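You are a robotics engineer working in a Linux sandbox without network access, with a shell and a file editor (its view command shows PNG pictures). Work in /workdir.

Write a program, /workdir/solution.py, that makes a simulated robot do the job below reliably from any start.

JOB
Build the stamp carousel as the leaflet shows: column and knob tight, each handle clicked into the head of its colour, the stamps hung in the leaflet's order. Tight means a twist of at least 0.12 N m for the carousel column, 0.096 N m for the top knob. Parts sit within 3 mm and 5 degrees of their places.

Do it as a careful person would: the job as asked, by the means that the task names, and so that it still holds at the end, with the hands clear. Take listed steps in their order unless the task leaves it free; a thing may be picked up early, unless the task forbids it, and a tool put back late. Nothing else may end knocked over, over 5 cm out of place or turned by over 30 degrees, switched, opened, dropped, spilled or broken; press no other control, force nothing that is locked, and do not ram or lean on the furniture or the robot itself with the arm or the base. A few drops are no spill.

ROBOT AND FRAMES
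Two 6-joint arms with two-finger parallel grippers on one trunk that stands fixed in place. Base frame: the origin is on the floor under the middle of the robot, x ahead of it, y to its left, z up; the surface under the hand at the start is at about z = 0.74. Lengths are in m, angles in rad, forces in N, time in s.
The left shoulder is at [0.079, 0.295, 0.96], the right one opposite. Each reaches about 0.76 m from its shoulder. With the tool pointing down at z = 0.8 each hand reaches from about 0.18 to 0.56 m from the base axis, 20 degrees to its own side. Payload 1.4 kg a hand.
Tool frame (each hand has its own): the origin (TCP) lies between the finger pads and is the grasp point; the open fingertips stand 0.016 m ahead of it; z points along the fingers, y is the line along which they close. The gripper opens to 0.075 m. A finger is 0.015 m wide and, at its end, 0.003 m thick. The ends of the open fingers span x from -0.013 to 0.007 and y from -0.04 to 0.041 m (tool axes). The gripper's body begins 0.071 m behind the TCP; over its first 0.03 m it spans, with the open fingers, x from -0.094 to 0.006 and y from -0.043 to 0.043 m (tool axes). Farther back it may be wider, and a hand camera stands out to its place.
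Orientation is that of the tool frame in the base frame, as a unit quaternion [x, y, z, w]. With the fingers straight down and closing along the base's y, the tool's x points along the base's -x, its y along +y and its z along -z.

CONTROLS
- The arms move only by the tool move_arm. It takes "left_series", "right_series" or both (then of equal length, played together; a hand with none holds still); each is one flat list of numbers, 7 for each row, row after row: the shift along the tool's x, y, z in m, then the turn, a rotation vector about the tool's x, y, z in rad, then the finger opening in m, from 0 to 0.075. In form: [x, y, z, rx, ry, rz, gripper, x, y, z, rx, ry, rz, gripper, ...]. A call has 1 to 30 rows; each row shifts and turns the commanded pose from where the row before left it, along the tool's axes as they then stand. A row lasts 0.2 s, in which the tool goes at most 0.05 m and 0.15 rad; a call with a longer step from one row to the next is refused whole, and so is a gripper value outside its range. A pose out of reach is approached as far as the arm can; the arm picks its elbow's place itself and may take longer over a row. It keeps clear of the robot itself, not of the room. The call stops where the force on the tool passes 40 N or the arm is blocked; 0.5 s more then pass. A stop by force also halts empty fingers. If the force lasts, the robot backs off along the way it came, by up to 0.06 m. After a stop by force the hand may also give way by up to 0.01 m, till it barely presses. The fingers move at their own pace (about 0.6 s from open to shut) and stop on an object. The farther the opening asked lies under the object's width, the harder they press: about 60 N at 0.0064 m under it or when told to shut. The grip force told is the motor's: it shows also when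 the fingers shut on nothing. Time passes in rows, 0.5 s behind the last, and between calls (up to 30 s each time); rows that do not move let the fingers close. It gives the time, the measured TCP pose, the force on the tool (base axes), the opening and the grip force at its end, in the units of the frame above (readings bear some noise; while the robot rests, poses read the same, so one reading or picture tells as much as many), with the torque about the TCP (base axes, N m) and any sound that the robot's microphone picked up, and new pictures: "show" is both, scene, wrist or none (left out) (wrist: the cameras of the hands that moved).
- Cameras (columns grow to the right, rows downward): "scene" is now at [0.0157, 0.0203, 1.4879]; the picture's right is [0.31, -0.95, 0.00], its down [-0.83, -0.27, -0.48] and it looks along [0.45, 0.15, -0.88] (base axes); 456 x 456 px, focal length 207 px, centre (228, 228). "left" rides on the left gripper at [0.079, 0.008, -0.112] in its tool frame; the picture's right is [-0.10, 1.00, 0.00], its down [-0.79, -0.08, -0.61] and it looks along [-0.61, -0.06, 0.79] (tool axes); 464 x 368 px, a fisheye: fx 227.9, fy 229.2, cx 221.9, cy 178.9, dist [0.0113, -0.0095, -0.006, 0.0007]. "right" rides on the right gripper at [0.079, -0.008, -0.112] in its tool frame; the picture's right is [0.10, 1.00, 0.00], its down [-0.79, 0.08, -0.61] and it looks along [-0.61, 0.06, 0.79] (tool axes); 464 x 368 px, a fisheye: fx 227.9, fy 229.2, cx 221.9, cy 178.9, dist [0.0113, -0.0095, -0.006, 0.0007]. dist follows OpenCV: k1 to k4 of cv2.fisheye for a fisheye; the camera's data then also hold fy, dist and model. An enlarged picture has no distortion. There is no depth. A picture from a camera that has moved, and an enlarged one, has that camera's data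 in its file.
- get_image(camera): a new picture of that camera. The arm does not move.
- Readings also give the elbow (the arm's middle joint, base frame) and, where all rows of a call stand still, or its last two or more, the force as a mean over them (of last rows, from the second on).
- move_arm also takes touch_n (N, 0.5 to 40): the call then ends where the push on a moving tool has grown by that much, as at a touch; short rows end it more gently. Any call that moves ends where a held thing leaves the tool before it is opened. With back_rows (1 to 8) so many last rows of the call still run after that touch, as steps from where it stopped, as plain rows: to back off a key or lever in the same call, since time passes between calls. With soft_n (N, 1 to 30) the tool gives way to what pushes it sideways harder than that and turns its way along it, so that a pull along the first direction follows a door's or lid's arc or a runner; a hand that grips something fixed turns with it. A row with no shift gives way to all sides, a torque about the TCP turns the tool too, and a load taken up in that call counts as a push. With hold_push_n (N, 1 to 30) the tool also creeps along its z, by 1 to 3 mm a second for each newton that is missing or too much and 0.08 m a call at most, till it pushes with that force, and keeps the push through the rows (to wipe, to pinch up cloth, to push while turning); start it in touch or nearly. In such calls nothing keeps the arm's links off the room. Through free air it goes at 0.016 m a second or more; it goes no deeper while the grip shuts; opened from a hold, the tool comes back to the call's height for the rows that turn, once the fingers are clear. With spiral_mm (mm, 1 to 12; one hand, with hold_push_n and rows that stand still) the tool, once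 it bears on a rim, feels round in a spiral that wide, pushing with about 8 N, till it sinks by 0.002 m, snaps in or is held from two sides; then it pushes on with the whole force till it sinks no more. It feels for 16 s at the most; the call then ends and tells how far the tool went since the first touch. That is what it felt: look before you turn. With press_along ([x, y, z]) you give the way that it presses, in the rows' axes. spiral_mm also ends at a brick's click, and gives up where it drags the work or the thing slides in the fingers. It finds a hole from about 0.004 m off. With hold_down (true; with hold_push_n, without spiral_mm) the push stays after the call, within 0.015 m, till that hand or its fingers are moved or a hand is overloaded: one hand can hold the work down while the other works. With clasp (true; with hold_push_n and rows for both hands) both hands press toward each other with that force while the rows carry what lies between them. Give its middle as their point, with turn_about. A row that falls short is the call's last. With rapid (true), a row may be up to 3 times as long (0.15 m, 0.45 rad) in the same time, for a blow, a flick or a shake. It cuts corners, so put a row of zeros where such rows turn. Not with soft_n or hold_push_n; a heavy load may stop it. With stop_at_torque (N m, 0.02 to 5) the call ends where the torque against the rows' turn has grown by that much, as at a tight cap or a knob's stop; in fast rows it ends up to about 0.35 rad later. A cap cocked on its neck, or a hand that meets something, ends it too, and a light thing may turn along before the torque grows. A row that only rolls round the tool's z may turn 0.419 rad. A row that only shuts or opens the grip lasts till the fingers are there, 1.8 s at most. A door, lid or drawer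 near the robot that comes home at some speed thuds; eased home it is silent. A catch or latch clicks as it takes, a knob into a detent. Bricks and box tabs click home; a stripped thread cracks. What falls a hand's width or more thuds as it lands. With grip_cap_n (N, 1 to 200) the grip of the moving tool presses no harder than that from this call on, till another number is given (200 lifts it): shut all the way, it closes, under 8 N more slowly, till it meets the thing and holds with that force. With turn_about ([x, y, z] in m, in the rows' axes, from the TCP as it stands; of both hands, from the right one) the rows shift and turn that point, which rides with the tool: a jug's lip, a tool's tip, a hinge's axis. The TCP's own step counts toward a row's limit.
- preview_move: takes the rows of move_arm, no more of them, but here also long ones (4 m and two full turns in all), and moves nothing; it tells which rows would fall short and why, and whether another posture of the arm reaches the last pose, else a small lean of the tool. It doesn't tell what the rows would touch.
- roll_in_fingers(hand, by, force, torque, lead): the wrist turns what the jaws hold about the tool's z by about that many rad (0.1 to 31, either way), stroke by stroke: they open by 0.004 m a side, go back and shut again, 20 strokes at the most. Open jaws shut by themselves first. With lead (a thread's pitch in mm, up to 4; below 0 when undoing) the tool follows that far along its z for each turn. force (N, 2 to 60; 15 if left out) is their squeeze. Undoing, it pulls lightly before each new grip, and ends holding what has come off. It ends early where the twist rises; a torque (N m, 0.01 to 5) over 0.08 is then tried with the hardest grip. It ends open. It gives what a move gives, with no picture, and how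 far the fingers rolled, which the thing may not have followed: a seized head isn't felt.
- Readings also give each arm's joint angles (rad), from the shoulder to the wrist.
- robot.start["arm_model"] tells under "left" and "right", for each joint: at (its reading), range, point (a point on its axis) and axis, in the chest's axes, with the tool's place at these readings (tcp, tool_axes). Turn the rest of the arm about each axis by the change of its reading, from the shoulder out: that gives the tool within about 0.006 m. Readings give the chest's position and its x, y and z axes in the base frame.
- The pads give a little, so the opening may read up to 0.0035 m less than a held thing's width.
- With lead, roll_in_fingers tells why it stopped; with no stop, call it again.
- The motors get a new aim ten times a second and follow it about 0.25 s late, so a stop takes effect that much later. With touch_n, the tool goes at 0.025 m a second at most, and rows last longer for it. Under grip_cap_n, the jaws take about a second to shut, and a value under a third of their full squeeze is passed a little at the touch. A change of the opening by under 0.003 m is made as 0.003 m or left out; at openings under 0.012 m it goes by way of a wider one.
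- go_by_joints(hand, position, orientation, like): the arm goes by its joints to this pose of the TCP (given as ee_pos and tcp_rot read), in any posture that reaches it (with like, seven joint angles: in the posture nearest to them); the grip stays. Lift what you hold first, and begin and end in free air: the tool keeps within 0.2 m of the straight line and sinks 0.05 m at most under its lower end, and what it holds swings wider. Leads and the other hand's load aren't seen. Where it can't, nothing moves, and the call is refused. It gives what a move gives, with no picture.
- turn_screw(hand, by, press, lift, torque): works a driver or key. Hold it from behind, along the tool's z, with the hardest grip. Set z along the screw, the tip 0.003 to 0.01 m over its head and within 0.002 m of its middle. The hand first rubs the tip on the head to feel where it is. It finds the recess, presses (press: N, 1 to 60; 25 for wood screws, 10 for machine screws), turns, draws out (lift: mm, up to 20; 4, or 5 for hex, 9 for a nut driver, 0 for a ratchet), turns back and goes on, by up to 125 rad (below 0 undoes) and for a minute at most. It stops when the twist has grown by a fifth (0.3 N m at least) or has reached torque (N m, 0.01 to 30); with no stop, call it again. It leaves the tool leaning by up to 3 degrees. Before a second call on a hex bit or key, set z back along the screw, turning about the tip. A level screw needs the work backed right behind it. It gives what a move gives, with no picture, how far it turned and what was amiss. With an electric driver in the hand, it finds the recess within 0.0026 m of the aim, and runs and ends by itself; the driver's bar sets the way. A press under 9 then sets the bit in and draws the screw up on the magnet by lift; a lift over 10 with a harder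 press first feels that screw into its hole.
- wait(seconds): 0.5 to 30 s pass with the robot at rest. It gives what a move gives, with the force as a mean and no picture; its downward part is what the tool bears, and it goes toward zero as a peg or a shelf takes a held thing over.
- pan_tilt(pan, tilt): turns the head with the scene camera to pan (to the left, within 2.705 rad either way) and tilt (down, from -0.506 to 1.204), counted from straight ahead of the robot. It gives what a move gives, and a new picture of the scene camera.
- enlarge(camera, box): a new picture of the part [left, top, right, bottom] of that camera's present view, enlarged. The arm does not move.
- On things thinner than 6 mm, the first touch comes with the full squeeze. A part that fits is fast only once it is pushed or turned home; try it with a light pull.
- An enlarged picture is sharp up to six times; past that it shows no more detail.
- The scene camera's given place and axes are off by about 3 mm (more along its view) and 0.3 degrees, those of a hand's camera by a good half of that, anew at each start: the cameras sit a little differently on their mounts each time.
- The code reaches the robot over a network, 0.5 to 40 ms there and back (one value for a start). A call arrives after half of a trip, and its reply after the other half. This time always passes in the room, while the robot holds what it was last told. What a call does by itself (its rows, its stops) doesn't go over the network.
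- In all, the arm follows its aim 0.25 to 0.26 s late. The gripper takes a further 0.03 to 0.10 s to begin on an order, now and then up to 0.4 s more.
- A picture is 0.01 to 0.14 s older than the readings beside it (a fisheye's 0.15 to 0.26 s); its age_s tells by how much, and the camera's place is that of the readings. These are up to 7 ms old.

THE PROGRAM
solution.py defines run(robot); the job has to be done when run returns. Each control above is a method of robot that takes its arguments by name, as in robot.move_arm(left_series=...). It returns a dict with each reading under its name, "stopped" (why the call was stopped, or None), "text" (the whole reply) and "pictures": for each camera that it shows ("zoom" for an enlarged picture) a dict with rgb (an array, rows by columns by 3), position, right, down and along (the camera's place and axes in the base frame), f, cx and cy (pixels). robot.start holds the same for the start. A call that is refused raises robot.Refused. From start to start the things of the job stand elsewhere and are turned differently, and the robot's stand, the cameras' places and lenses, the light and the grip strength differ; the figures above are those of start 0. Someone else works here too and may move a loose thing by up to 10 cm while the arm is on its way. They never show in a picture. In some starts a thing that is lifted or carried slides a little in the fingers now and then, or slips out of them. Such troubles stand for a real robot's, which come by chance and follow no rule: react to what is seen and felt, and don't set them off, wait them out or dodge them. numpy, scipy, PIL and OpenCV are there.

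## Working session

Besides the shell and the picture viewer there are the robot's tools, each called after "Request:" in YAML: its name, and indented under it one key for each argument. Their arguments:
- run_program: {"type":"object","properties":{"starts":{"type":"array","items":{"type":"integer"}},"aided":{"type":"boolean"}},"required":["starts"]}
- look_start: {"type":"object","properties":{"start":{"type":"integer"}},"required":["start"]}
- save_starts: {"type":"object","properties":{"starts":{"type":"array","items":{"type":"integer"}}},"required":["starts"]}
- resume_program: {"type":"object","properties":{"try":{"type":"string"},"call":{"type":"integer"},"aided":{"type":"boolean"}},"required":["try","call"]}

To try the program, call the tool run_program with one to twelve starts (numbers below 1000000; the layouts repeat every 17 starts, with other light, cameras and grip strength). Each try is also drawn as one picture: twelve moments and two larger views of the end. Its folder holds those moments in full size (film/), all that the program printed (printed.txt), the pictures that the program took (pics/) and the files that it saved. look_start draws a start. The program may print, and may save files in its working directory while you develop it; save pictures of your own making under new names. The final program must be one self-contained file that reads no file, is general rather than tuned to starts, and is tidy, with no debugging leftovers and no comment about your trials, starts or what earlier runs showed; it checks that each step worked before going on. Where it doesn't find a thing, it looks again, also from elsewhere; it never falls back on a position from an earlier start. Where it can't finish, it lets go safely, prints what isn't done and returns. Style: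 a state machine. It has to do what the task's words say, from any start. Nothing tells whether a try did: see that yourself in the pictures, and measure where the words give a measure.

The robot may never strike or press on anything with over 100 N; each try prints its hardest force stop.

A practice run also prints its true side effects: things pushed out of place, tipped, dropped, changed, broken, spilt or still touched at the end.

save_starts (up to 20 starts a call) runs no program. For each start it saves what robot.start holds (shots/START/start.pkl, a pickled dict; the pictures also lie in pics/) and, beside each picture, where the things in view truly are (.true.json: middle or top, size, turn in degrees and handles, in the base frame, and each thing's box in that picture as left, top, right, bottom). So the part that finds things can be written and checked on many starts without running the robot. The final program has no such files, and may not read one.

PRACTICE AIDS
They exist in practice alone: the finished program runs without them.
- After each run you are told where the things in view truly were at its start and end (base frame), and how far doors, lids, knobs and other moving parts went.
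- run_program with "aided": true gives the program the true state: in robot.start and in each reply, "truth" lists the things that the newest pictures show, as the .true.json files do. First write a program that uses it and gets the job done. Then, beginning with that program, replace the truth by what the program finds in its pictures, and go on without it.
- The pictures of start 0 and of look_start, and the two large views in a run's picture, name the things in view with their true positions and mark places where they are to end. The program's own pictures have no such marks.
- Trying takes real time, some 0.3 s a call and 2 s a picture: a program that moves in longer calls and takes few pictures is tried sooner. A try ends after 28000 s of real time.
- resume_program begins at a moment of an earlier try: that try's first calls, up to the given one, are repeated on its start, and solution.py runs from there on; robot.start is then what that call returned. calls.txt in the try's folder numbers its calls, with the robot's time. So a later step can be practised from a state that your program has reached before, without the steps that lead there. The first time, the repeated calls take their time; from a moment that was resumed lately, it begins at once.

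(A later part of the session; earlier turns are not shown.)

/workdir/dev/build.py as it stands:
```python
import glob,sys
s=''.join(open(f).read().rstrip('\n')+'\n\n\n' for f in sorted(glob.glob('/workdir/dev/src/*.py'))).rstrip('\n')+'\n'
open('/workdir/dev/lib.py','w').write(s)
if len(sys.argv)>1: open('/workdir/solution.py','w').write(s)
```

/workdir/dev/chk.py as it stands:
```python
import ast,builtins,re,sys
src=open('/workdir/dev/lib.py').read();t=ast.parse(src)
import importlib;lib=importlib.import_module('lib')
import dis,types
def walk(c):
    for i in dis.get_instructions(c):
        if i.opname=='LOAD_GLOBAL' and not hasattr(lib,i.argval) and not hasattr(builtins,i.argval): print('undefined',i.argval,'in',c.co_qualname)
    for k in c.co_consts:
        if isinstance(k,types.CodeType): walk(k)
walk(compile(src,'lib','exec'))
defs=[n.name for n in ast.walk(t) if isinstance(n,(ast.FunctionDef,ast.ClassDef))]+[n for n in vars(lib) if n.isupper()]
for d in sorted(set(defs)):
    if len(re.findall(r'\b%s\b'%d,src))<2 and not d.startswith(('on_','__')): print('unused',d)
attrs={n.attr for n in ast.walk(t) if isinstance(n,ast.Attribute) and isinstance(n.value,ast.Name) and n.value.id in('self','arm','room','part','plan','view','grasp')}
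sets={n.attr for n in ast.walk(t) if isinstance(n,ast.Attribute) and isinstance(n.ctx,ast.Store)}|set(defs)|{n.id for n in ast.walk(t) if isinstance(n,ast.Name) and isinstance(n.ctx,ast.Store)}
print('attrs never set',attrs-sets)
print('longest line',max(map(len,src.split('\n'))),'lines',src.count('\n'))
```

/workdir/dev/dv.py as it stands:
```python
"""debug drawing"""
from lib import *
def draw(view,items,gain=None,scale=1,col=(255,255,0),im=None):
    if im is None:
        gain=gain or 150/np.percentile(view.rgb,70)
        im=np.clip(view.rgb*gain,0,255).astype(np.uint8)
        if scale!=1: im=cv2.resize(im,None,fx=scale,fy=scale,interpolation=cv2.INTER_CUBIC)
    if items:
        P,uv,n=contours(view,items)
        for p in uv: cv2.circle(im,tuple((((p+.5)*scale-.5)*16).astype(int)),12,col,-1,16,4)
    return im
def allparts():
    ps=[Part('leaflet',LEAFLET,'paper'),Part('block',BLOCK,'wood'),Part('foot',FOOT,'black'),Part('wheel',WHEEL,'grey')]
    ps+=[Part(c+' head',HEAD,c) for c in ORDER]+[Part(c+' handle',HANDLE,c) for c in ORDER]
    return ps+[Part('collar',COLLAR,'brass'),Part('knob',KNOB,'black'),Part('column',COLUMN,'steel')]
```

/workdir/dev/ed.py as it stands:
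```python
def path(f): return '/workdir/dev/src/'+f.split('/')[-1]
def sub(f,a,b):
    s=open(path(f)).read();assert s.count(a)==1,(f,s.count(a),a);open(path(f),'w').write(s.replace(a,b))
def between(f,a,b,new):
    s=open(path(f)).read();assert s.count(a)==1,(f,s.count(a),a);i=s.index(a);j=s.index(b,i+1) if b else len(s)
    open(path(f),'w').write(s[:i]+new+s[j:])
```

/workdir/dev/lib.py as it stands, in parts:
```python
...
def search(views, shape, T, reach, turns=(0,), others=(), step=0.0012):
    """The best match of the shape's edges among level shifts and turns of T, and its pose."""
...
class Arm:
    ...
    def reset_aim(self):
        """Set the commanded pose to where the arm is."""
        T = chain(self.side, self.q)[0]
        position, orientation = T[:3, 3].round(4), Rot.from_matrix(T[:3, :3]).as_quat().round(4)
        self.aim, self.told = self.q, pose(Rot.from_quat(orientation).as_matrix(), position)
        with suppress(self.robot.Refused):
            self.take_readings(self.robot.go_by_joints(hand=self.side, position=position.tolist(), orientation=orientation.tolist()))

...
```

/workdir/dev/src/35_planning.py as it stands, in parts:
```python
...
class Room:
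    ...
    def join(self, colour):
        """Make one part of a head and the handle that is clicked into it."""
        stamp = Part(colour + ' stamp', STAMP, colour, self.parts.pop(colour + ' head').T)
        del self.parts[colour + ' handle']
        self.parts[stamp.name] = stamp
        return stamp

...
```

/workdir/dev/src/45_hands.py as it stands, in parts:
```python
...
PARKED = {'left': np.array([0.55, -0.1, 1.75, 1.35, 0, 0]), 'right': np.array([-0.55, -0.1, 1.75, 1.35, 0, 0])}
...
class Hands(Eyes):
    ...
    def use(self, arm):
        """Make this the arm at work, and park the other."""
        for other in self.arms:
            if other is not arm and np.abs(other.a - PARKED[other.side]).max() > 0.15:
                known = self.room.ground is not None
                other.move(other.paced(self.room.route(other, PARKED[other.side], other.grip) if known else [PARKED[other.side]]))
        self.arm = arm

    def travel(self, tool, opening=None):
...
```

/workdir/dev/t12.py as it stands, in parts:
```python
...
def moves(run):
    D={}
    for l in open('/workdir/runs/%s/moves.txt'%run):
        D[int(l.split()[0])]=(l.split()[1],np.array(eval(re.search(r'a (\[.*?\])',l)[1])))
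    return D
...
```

```bash
cd /workdir/dev; cat > park.py <<'E'
import sys,re,glob,numpy as np
np.set_printoptions(precision=0,suppress=True,linewidth=200)
for b in sys.argv[1:]:
  for d in sorted(glob.glob('/workdir/runs/%s_start*'%b)):
    out=[];n=0
    for l in open(d+'/moves.txt'):
        a=np.array(eval(re.search(r'a (\[.*?\])',l)[1]));s=np.array(re.search(r'short \[(.*?)\]',l)[1].split(),float)
        side=l.split()[1]
        if np.abs(a-[.55*(1 if side=='l' else -1),-.1,1.75,1.35,0,0]).max()<.06:
            n+=1
            if abs(s[0])>9 or abs(s[5])>9: out.append((l.split()[0]+side,s))
    print(d[-12:],n,' '.join('%s%s'%o for o in out))
E
python3 park.py 056 057 058
```

```text
/056_start48 27 958r[  5.   4.  -0.   0.   8. -10.]
/056_start49 30 4r[11. -2.  1. -1. -2. -8.] 221l[-2. -5.  8. -4. -1. 10.] 489l[  9.  -3.  11.  -6. -12.  -8.] 526l[  9.  -3.  17. -12.  -9.  -8.] 625l[  7.   0.   8.  -3. -12.  -9.] 818l[-11.   3.  -5.   6.   2.   6.] 840l[-10.   7. -10.   6.   3.   2.]
/056_start50 32 270l[  6.  -3.   4.  -3.  -6. -11.] 505l[ 11.  -4.   8. -10. -10. -11.] 631l[ 11.   2.   4.  -6. -10. -14.] 767l[ 16.  -5.  27. -19. -17. -13.] 828l[ 15.  -2.  16. -10. -18. -13.] 916l[ 10.  -2.  10. -11. -16. -12.] 1094l[-11.   7.  -7.   6.   3.   3.] 1174l[-11.   1.  -8.  -0.   2.   2.] 1212l[-10.   5.  -9.   8.   5.   4.]
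/056_start51 27 203l[10.  0.  2. -7. -5. -3.] 477l[  8.  -0.   2.  -1.  -8. -11.] 713l[ 10.   0.   6.  -5.  -4. -13.]
/056_start53 29 256l[-10.  -7.  12.  -4.   7.   7.] 295l[-8. -1.  8. -0.  3. 10.] 639l[-11.  -3.   9.  -3.  10.  10.] 828r[-10.   7.  -7.   2.   4.   3.] 963l[-9.  1.  7. -0.  2.  6.]
/056_start54 33 3l[-11.   4.   3.  -1. -19.   7.] 245l[  8.   6.   6.  -3. -10.  -9.] 564l[ 13.  -1.  12.  -7. -20. -12.] 675l[ 12.   4.   7.  -6. -18. -12.] 705l[ 14.   1.  16.  -8. -16. -12.] 830l[ 11.   3.   2.  -2. -14.  -6.] 862l[ 10.   7.  10.  -7. -12.  -6.]
/056_start55 4 
/056_start56 30 85l[-13.   3.  -0.  -5.   4.   7.] 197l[-11. -13.  -2.   2.  -7.   6.] 233l[-9.  6. -8.  6. -7. 10.] 454l[10. -1. -4. -6. -7. -9.] 515r[-5. -2.  1.  1.  5. 13.] 553l[  8.  -2.   1.   1.  -5. -11.] 646l[10. -4. -5.  9. -7. -8.] 686l[10.  4.  1. -3. -5. -8.] 1081l[ 12.  -9.  10.  -1.  -4. -11.]
/056_start59 32 401l[ 11. -15.  25. -14. -15.  -8.] 686r[ 4. -1. -4.  5. -2. 10.] 929l[11. -6. 11. -2. -8. -8.] 1068r[-10. -10.  17. -12.   5.  11.] 1142l[13. -8. 16. -6. -4. -7.]
/056_start62 26 85l[  5.   3.   0.  -3.  -4. -13.] 220l[  9.   9.  -3.   2. -16. -10.] 259l[ -0.   2.   1.  -2. -22. -20.] 436l[  6.   4.   0.  -2. -15. -11.] 509l[ -2.   7.  -0.  -5. -19. -15.] 680r[ 11.   2.   0.  -2.  -3. -10.]
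/056_start63 5 4r[  8.  12.  -9.   8.  14. -12.] 25r[ 7. -0.  0.  1. -5. -9.]
/056_start64 30 87l[-12.  -3.   6.  -1.  -1.   8.] 199l[  8.  -1.   9.  -3.  -5. -10.] 449r[ -3.   6.  15.   3.   5. -14.] 558r[-3.  2. -6.  6.  3.  9.]
/057_start17 28 
/057_start19 31 
/057_start24 16 181r[ 0. -2. -2.  3.  3. 11.]
/057_start26 31 40l[-10.   8.   1.  -5.   4.  -3.] 296l[-1.  7.  5. -1. -7.  9.] 468l[-10.  11.  -8.   4.   3.   5.] 603r[ -7.   3.  -6.   5.   1. -10.] 916r[  2.   0.  -1.   2.  -3. -15.]
/057_start27 31 547l[-11.  -1.  -5.   3.   8.   6.] 735l[-12.   2.  -4.   5.   9.   5.] 836l[-9. -0.  1.  8.  3.  2.] 874l[-10.  -0. -10.   7.  10.   4.]
/057_start28 26 63l[ -1.   3.  -4.   4.   1. -14.] 463r[  5.   2.  -7.   8.  -8. -12.] 573l[  6.   0.   3.  -3.  -8. -23.]
/057_start29 34 593l[ -1.   3.   3.  -2. -14. -22.] 1088l[  5.  -3.   7.  -3.  -5. -23.] 1117r[  7.  10.  -6.   2.  -5. -12.] 1151l[  7.   7.   2.  -2. -14. -23.]
/057_start30 30 3l[-13.   3.  -2.   2.  -9.   9.] 487r[  3.   3.  22.  -4.   6. -12.]
/057_start31 30 237l[10.  4.  5. -5. -6. -5.]
/057_start32 28 619l[  4.   7.  -1.   4.  -3. -10.]
/057_start33 31 208l[-11. -11.   6.  -8.   2.   1.] 244l[-9. -8.  1.  2. -3.  8.] 277l[-10.  -8.   1.  -0.   4.   7.] 540l[-12.  -1.  -4.   3.   7.   6.] 749r[ 4.  3.  4. -1.  8. 11.] 866l[-2. -9.  6. -2.  2. 14.]
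/057_start37 33 94l[  0.   1.   5.  -2.  -4. -10.] 734l[-9.  5. -1.  0.  3.  4.]
/058_start38 16 65l[-6. 16. -3. -1. -4.  9.]
/058_start52 15 
/058_start57 29 254l[ 10.  -3.  16. -10.  -6. -10.] 471l[ 10.   4.   4.   5. -12. -12.] 528r[-10.   2.   2.  -5.  -1.   4.] 782l[ 11.  -7.  16. -13.  -8.  -9.] 1022l[ 9. -1. 10. -8. -8. -3.] 1105l[ 10.  -1.  10.  -6. -14.  -6.]
/058_start58 30 66l[-9.  7. -5.  2.  4. 11.] 238l[ 1. -0.  4. -3.  1. 12.] 278l[-3.  2. -2.  2. -1. 14.]
/058_start60 29 544l[-6.  4. -7.  5.  4. 12.] 776l[-12.   2.   1.   1.   6.   3.] 883r[  6.  -1.  -5.   6.  -2. -11.]
/058_start61 22 52l[-6.  5. -1. -7.  0. 16.] 277l[-10.  -2.  -5.   8.  -6.  11.] 664l[-2. -4.  8. -5.  0. 13.] 689r[ -3.   9. -17.  13.  12. -12.]
/058_start65 28 286l[  8.  -0.  10.  -8. -17. -26.] 752r[10.  5. -4.  0. -8. -6.] 949l[-10.  -8.  -4.   2.   0.   7.]
/058_start66 31 3l[-9.  7. -1. -1. -2.  5.] 315l[  1. -10.  13.  -3.   1.  10.] 490l[ 11.  -8.  11.  -4. -14.  -9.] 545r[-9.  0.  1.  2.  6.  1.] 647l[ 13.   6.  10.  -6. -18. -13.] 684l[  7.  -4.  15.  -7. -11.  -9.] 741r[-11.   2.  -2.  -2.  14.   2.] 1021l[-9.  2.  1.  3.  7. 10.]
/058_start67 32 571l[  3. -12.  17. -14.  -8.  10.] 658r[ 8. -3.  1. -4.  2. -9.]
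/058_start68 28 3l[-6. -2.  1. -2.  4. 11.] 297l[-13.   4.  -1.   2.   6.  15.] 323l[-12.  -9.   8.  -0.   5.  12.] 533l[-8. -7.  2. -0. -5. 11.] 630l[-6.  2. -0. -1. -1. 10.] 1028l[-9.  3.  4. -4.  4. 10.]
/058_start70 35 322l[-9. -1. -5.  3.  6. 10.] 364l[-4.  2. -8. 11.  5. 10.] 561l[-12.   6. -14.  15.  12.   8.] 657l[-16.  16. -23.  20.  13.  18.] 686l[-10.  13. -15.  20.   8.  13.] 790l[-18.   9. -22.  18.  12.  14.] 899l[-18.   5. -30.  22.  18.  13.] 946l[-18.  15. -26.  20.  15.  15.] 1124l[-21.   8. -22.  18.  16.  16.] 1154l[-14.   4. -14.  18.  16.  11.]
/058_start71 33 492l[ -5.   4.   4.  -6. -15.   9.] 590l[ 13.  14.  -7.   4. -11.  -7.] 679r[ 4.  5. -7.  7.  0. -9.] 1026r[  2.  -7.   0.   5.  -8. -12.]
```

```bash
cd /workdir/dev; python3 - <<'E'
from ed import *
sub('45_hands.py','''        """Make this the arm at work, and park the other."""''','''        """Make this the arm at work. The other is parked, and rid of the drift that its many relative rows add up to."""''')
sub('45_hands.py','''if known else [PARKED[other.side]]))
''','''if known else [PARKED[other.side]]))
                other.reset_aim()
''')
E
python3 build.py; python3 chk.py; cat fake.py | head -80
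```

```text
attrs never set set()
longest line 146 lines 2247
"""offline kinematic run of the job: perfect execution, no pictures"""
from lib import *
import lib,pickle,sys,time
from dv import *
np.set_printoptions(precision=2,suppress=True,linewidth=200)
class Ref(Exception): pass
class FR:
    Refused=Ref
    def __init__(s,st): s.start=st
    def go_by_joints(s,**k): raise Ref()
class FA(Arm):
    def follow(self,path,grip=None,force=(0,0,0),dwell=2,**o):
        path=np.array(path);assert not np.isnan(path).any()
        self._a=path[-1];self.grip=self.grip if grip is None else grip;self.opening=self.grip or self.opening
        if force[2]<-10: self.clicked=True
        return np.zeros(6),np.zeros(6)
    a=property(lambda s:s._a)
    def set_grip(self,o,**k): self.grip=o;self.opening=o or self.job.grasp.width-.0015
    def settle(self,*a,**k): return True
class FJ(Job):
    def __init__(s,k):
        st=pickle.load(open('/workdir/shots/%d/start.pkl'%k,'rb'));lib.Arm=FA;super().__init__(FR(st));s.k=k;s.log=[];s.worst=0
        C=pickle.load(open('/workdir/tmp/cal_%d.pkl'%k,'rb'))
        for A in s.arms:
            A._a=PARKED[A.side];A.job=s;x=Calibration.USUAL.copy();o=C[A.side][1];x[:6]=o[:6];x[12:18]=o[12:18];A.cal.use(x);A.cal.sightings=[1]
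        for n,T in pickle.load(open('/workdir/tmp/map_%d.pkl'%k,'rb')): s.room[n].T=T
    def survey(s):
        s.use(None)
        if DRAW: frames.append(picture(s))
    def look(s,*a): s.others()
    def enlarged(s,*a): pass
    def sight(s,*a): return 1
    def check_hold(s,*a): return 1
    def lower(s,base,h,f=0.):
        rest={'column':.027,'wheel':.095,'collar':.119,'knob':.1383}.get(s.held.name,0)
        if s.held.name=='knob' and f==1.: rest=0
        return super().lower(base,max(h,rest),f)+max(h,rest)-h
    def screw(s,base,*a):
        s.twist(base,1.85);s.twist(base,-1.85)
    def take(s,part,g,h=None):
        m=s.room.rate(g,part,part.T).max();s.log.append('%s[%s%d %d %.1f'%(short(part.name),g.arm.side[0].upper(),g.grip,round(np.degrees(g.lean)),m));s.worst=min(s.worst,m);super().take(part,g,h)
    def spun(s,goal,way=RISE):
        m=s.room.rate(s.grasp,s.held,goal,way).max();s.worst=min(s.worst,m)
        s.log[-1]+=' %.1f]%s'%(m,{'put':'>%.0f,%.0f'%tuple(goal[:2,3]*100),'enter':'IN','hang':'HANG'}[sys._getframe(1).f_code.co_name]);return super().spun(goal,way)
    def drag(s,part,g,h,site):
        d=norm(flat(site-part.place));super().drag(part,g,h,site);s.log[-1]+=']drag%.0f'%(d*100)
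def short(n):
    w=n.split();return n if len(w)==1 else w[0][0]+{'head':'H','handle':'h','stamp':'S'}[w[1]]
COLS=dict(red=(220,0,0),orange=(255,130,0),yellow=(220,200,0),green=(0,160,0),blue=(0,80,255),purple=(150,0,200),brass=(150,120,0),wood=(200,170,120),black=(0,0,0),grey=(120,120,120),steel=(0,170,170),paper=(220,220,220))
def picture(J):
    im=np.full((330,480,3),255,np.uint8);f=lambda P:np.stack([(0.6-P[...,1])*500,(0.8-P[...,0])*500],-1).astype(np.int32)
    for p in sorted([p for p in J.room.parts.values() if p.T is not None],key=lambda p:p.T[2,3]):
        for b in p.shape.blocks(): cv2.fillConvexPoly(im,cv2.convexHull(f(carry(p.T,b))),COLS[p.colour])
    if J.room.ground is not None: cv2.rectangle(im,*map(tuple,f(J.room.ground)),(0,0,0))
    if J.site is not None: cv2.circle(im,tuple(f(J.site)),40,(255,0,0))
    cv2.putText(im,'%d: %s'%(J.k,J.log[-1] if J.log else ''),(5,20),0,.6,(0,0,0),2);return im
DRAW=1;frames=[]
if __name__=='__main__':
    for k in map(int,sys.argv[1:]):
        t=time.time();J=FJ(k);J.MOST_SETBACKS=2;J.MOST_STEPS=130;frames.clear();J.run()
        print('##',k,'%.0fs'%(time.time()-t),'site',J.site,'n',len(J.log),'worst %.1f'%J.worst,'\n  ',' '.join(J.log),flush=True)
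        pickle.dump(frames,open('/workdir/tmp/fr_%d.pkl'%k,'wb'))
```

```bash
cd /workdir/dev; (timeout 550 python3 fake.py 4 1 > /workdir/tmp/f1.txt 2>&1 &) ; timeout 550 python3 fake.py 10 7 > /workdir/tmp/f2.txt 2>&1; sleep 20; cat /workdir/tmp/f1.txt /workdir/tmp/f2.txt
```

```text
The stamp carousel is built.
## 4 114s site [0.42 0.22 0.  ] n 22 worst -1.2 
   column[L1 -60 -1.2 -0.7]>49,9 foot[L0 5 -0.9]drag10 column[L0 0 -0.7 -0.1]IN wheel[L0 0 -0.4 -0.1]IN collar[L0 0 -0.6 -0.3]IN knob[L0 0 -0.2 -0.3]IN rH[R0 45 -0.3 -0.4]>34,-5 rh[L1 60 -0.7 -0.5]IN rh[L0 20 -0.1 -0.2]HANG oh[R0 60 -0.5 -0.5]IN oh[L0 20 -0.2 -0.2]HANG yH[R0 5 -0.1 -0.3]>28,12 yh[R0 90 -0.1 -0.3]>29,-14 yh[R0 50 -0.3 -0.3]IN yh[L0 0 -0.1 -0.2]HANG gh[R1 60 -0.8 -0.5]IN gh[L0 10 -0.2 -0.2]HANG bh[R0 60 -0.3 -0.8]IN bh[L0 -10 -0.2 -0.3]HANG ph[R0 -60 -0.2 -0.2]>35,9 ph[L0 50 -0.3 -0.3]IN ph[L0 10 -0.1 -0.2]HANG
The stamp carousel is built.
## 1 135s site [0.38 0.24 0.  ] n 29 worst -3.1 
   yh[L0 -70 -0.3 -0.3]>55,20 collar[L0 0 -0.6 -0.7]>35,-7 knob[L0 10 -0.1 -0.0]>34,8 column[L1 60 -1.3 -0.4]>57,7 foot[L0 30 -1.9]drag31 column[L0 40 -0.2 -0.2]>44,11 column[L0 0 -0.4 -0.1]IN wheel[L0 10 -0.5 -0.0]IN collar[L0 0 -0.7 -0.3]IN knob[L0 0 -0.1 -0.2]IN rh[R0 95 -0.2 -0.4]>41,2 rh[L0 58 -0.4 -0.3]IN rh[L0 20 -1.8 -0.2]HANG oh[L0 125 -0.3 -0.3]>34,-18 oh[R0 50 -0.3 -0.3]IN oh[L0 10 -0.2 -0.2]HANG yh[L0 53 -0.4 -0.2]IN yh[R0 10 -0.1 yS[L0 40 -0.3 -0.4]HANG gh[R2 -85 -3.1 -0.7]>42,-2 gh[L0 50 -0.4 -0.2]IN gh[L0 20 -0.2 -0.3]HANG bh[R2 100 -2.6 -0.6]>37,-6 bh[L0 50 -0.4 -0.2]IN bh[L0 20 -1.2 -0.2]HANG pH[R0 5 -0.1 -0.2]>44,-5 ph[R0 90 -0.2 -0.3]>42,-18 ph[R0 50 -0.3 -0.3]IN ph[L0 20 -0.2 -0.2]HANG
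The stamp carousel is built.
## 10 89s site [0.43 0.28 0.  ] n 24 worst -3.0 
   knob[L0 -10 -0.1 -0.0]>32,40 column[L1 95 -0.4 -0.9]>56,11 foot[L0 10 -0.9]drag9 column[L1 -45 -0.9 -0.5]>44,14 column[L0 0 -0.4 -0.2]IN wheel[L0 10 -0.5 -0.1]IN collar[L0 0 -0.6 -0.4]IN knob[L0 0 -0.1 -0.4]IN rh[L1 75 -0.6 -0.3]>32,34 rh[L0 55 -0.3 -0.3]IN rh[L0 20 -1.2 -0.2]HANG oh[R0 125 -0.3 -0.3]>33,8 oh[L0 58 -0.5 -0.3]IN oh[R0 10 -0.1 oS[L0 30 -0.3 -0.3]HANG yh[R2 -90 -3.0 -0.8]>34,-14 yh[R0 50 -0.3 -0.2]IN yh[L0 10 -0.3 -0.2]HANG gh[L0 60 -0.4 -0.3]IN gh[L0 20 -0.2 -0.2]HANG bh[R0 53 -0.4 -0.3]IN bh[L0 0 -0.3 -0.2]HANG ph[R0 50 -1.0 -0.2]IN ph[L0 20 -0.1 -0.2]HANG
The stamp carousel is built.
## 7 148s site [0.43 0.26 0.  ] n 27 worst -2.4 
   rH[L0 0 -0.1 -0.1]>37,13 foot[L0 10 -1.0]drag9 column[L1 60 -1.6 -0.5]>46,14 column[L0 0 -0.5 -0.2]IN wheel[L0 10 -0.5 -0.1]IN collar[L0 10 -1.0 -0.2]IN knob[L0 0 -0.1 -0.4]IN rh[R0 -75 -0.1 -0.3]>41,2 rh[R0 60 -0.3 -0.3]IN rh[L0 20 -0.1 -0.2]HANG oh[R1 60 -0.8 -0.6]IN oh[L0 20 -1.1 -0.2]HANG yH[L0 40 -0.3 -0.3]>56,16 yh[L0 130 -0.3 -0.3]>37,-0 yh[R0 58 -0.3 -0.3]IN yh[L0 20 -0.2 -0.2]HANG gH[R0 5 -0.1 -0.1]>41,-6 gh[L0 90 -0.5 -0.4]>40,2 gh[L0 50 -0.4 -0.2]IN gh[L0 20 -0.2 -0.2]HANG bH[R1 55 -1.3 -0.8]>45,12 bh[R0 -85 -0.1 -0.2]>42,-14 bh[R0 50 -0.3 -0.2]IN bh[L0 10 -0.1 -0.2]HANG ph[R2 80 -2.4 -0.7]>42,-14 ph[R0 50 -0.3 -0.2]IN ph[L0 20 -0.1 -0.2]HANG
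```

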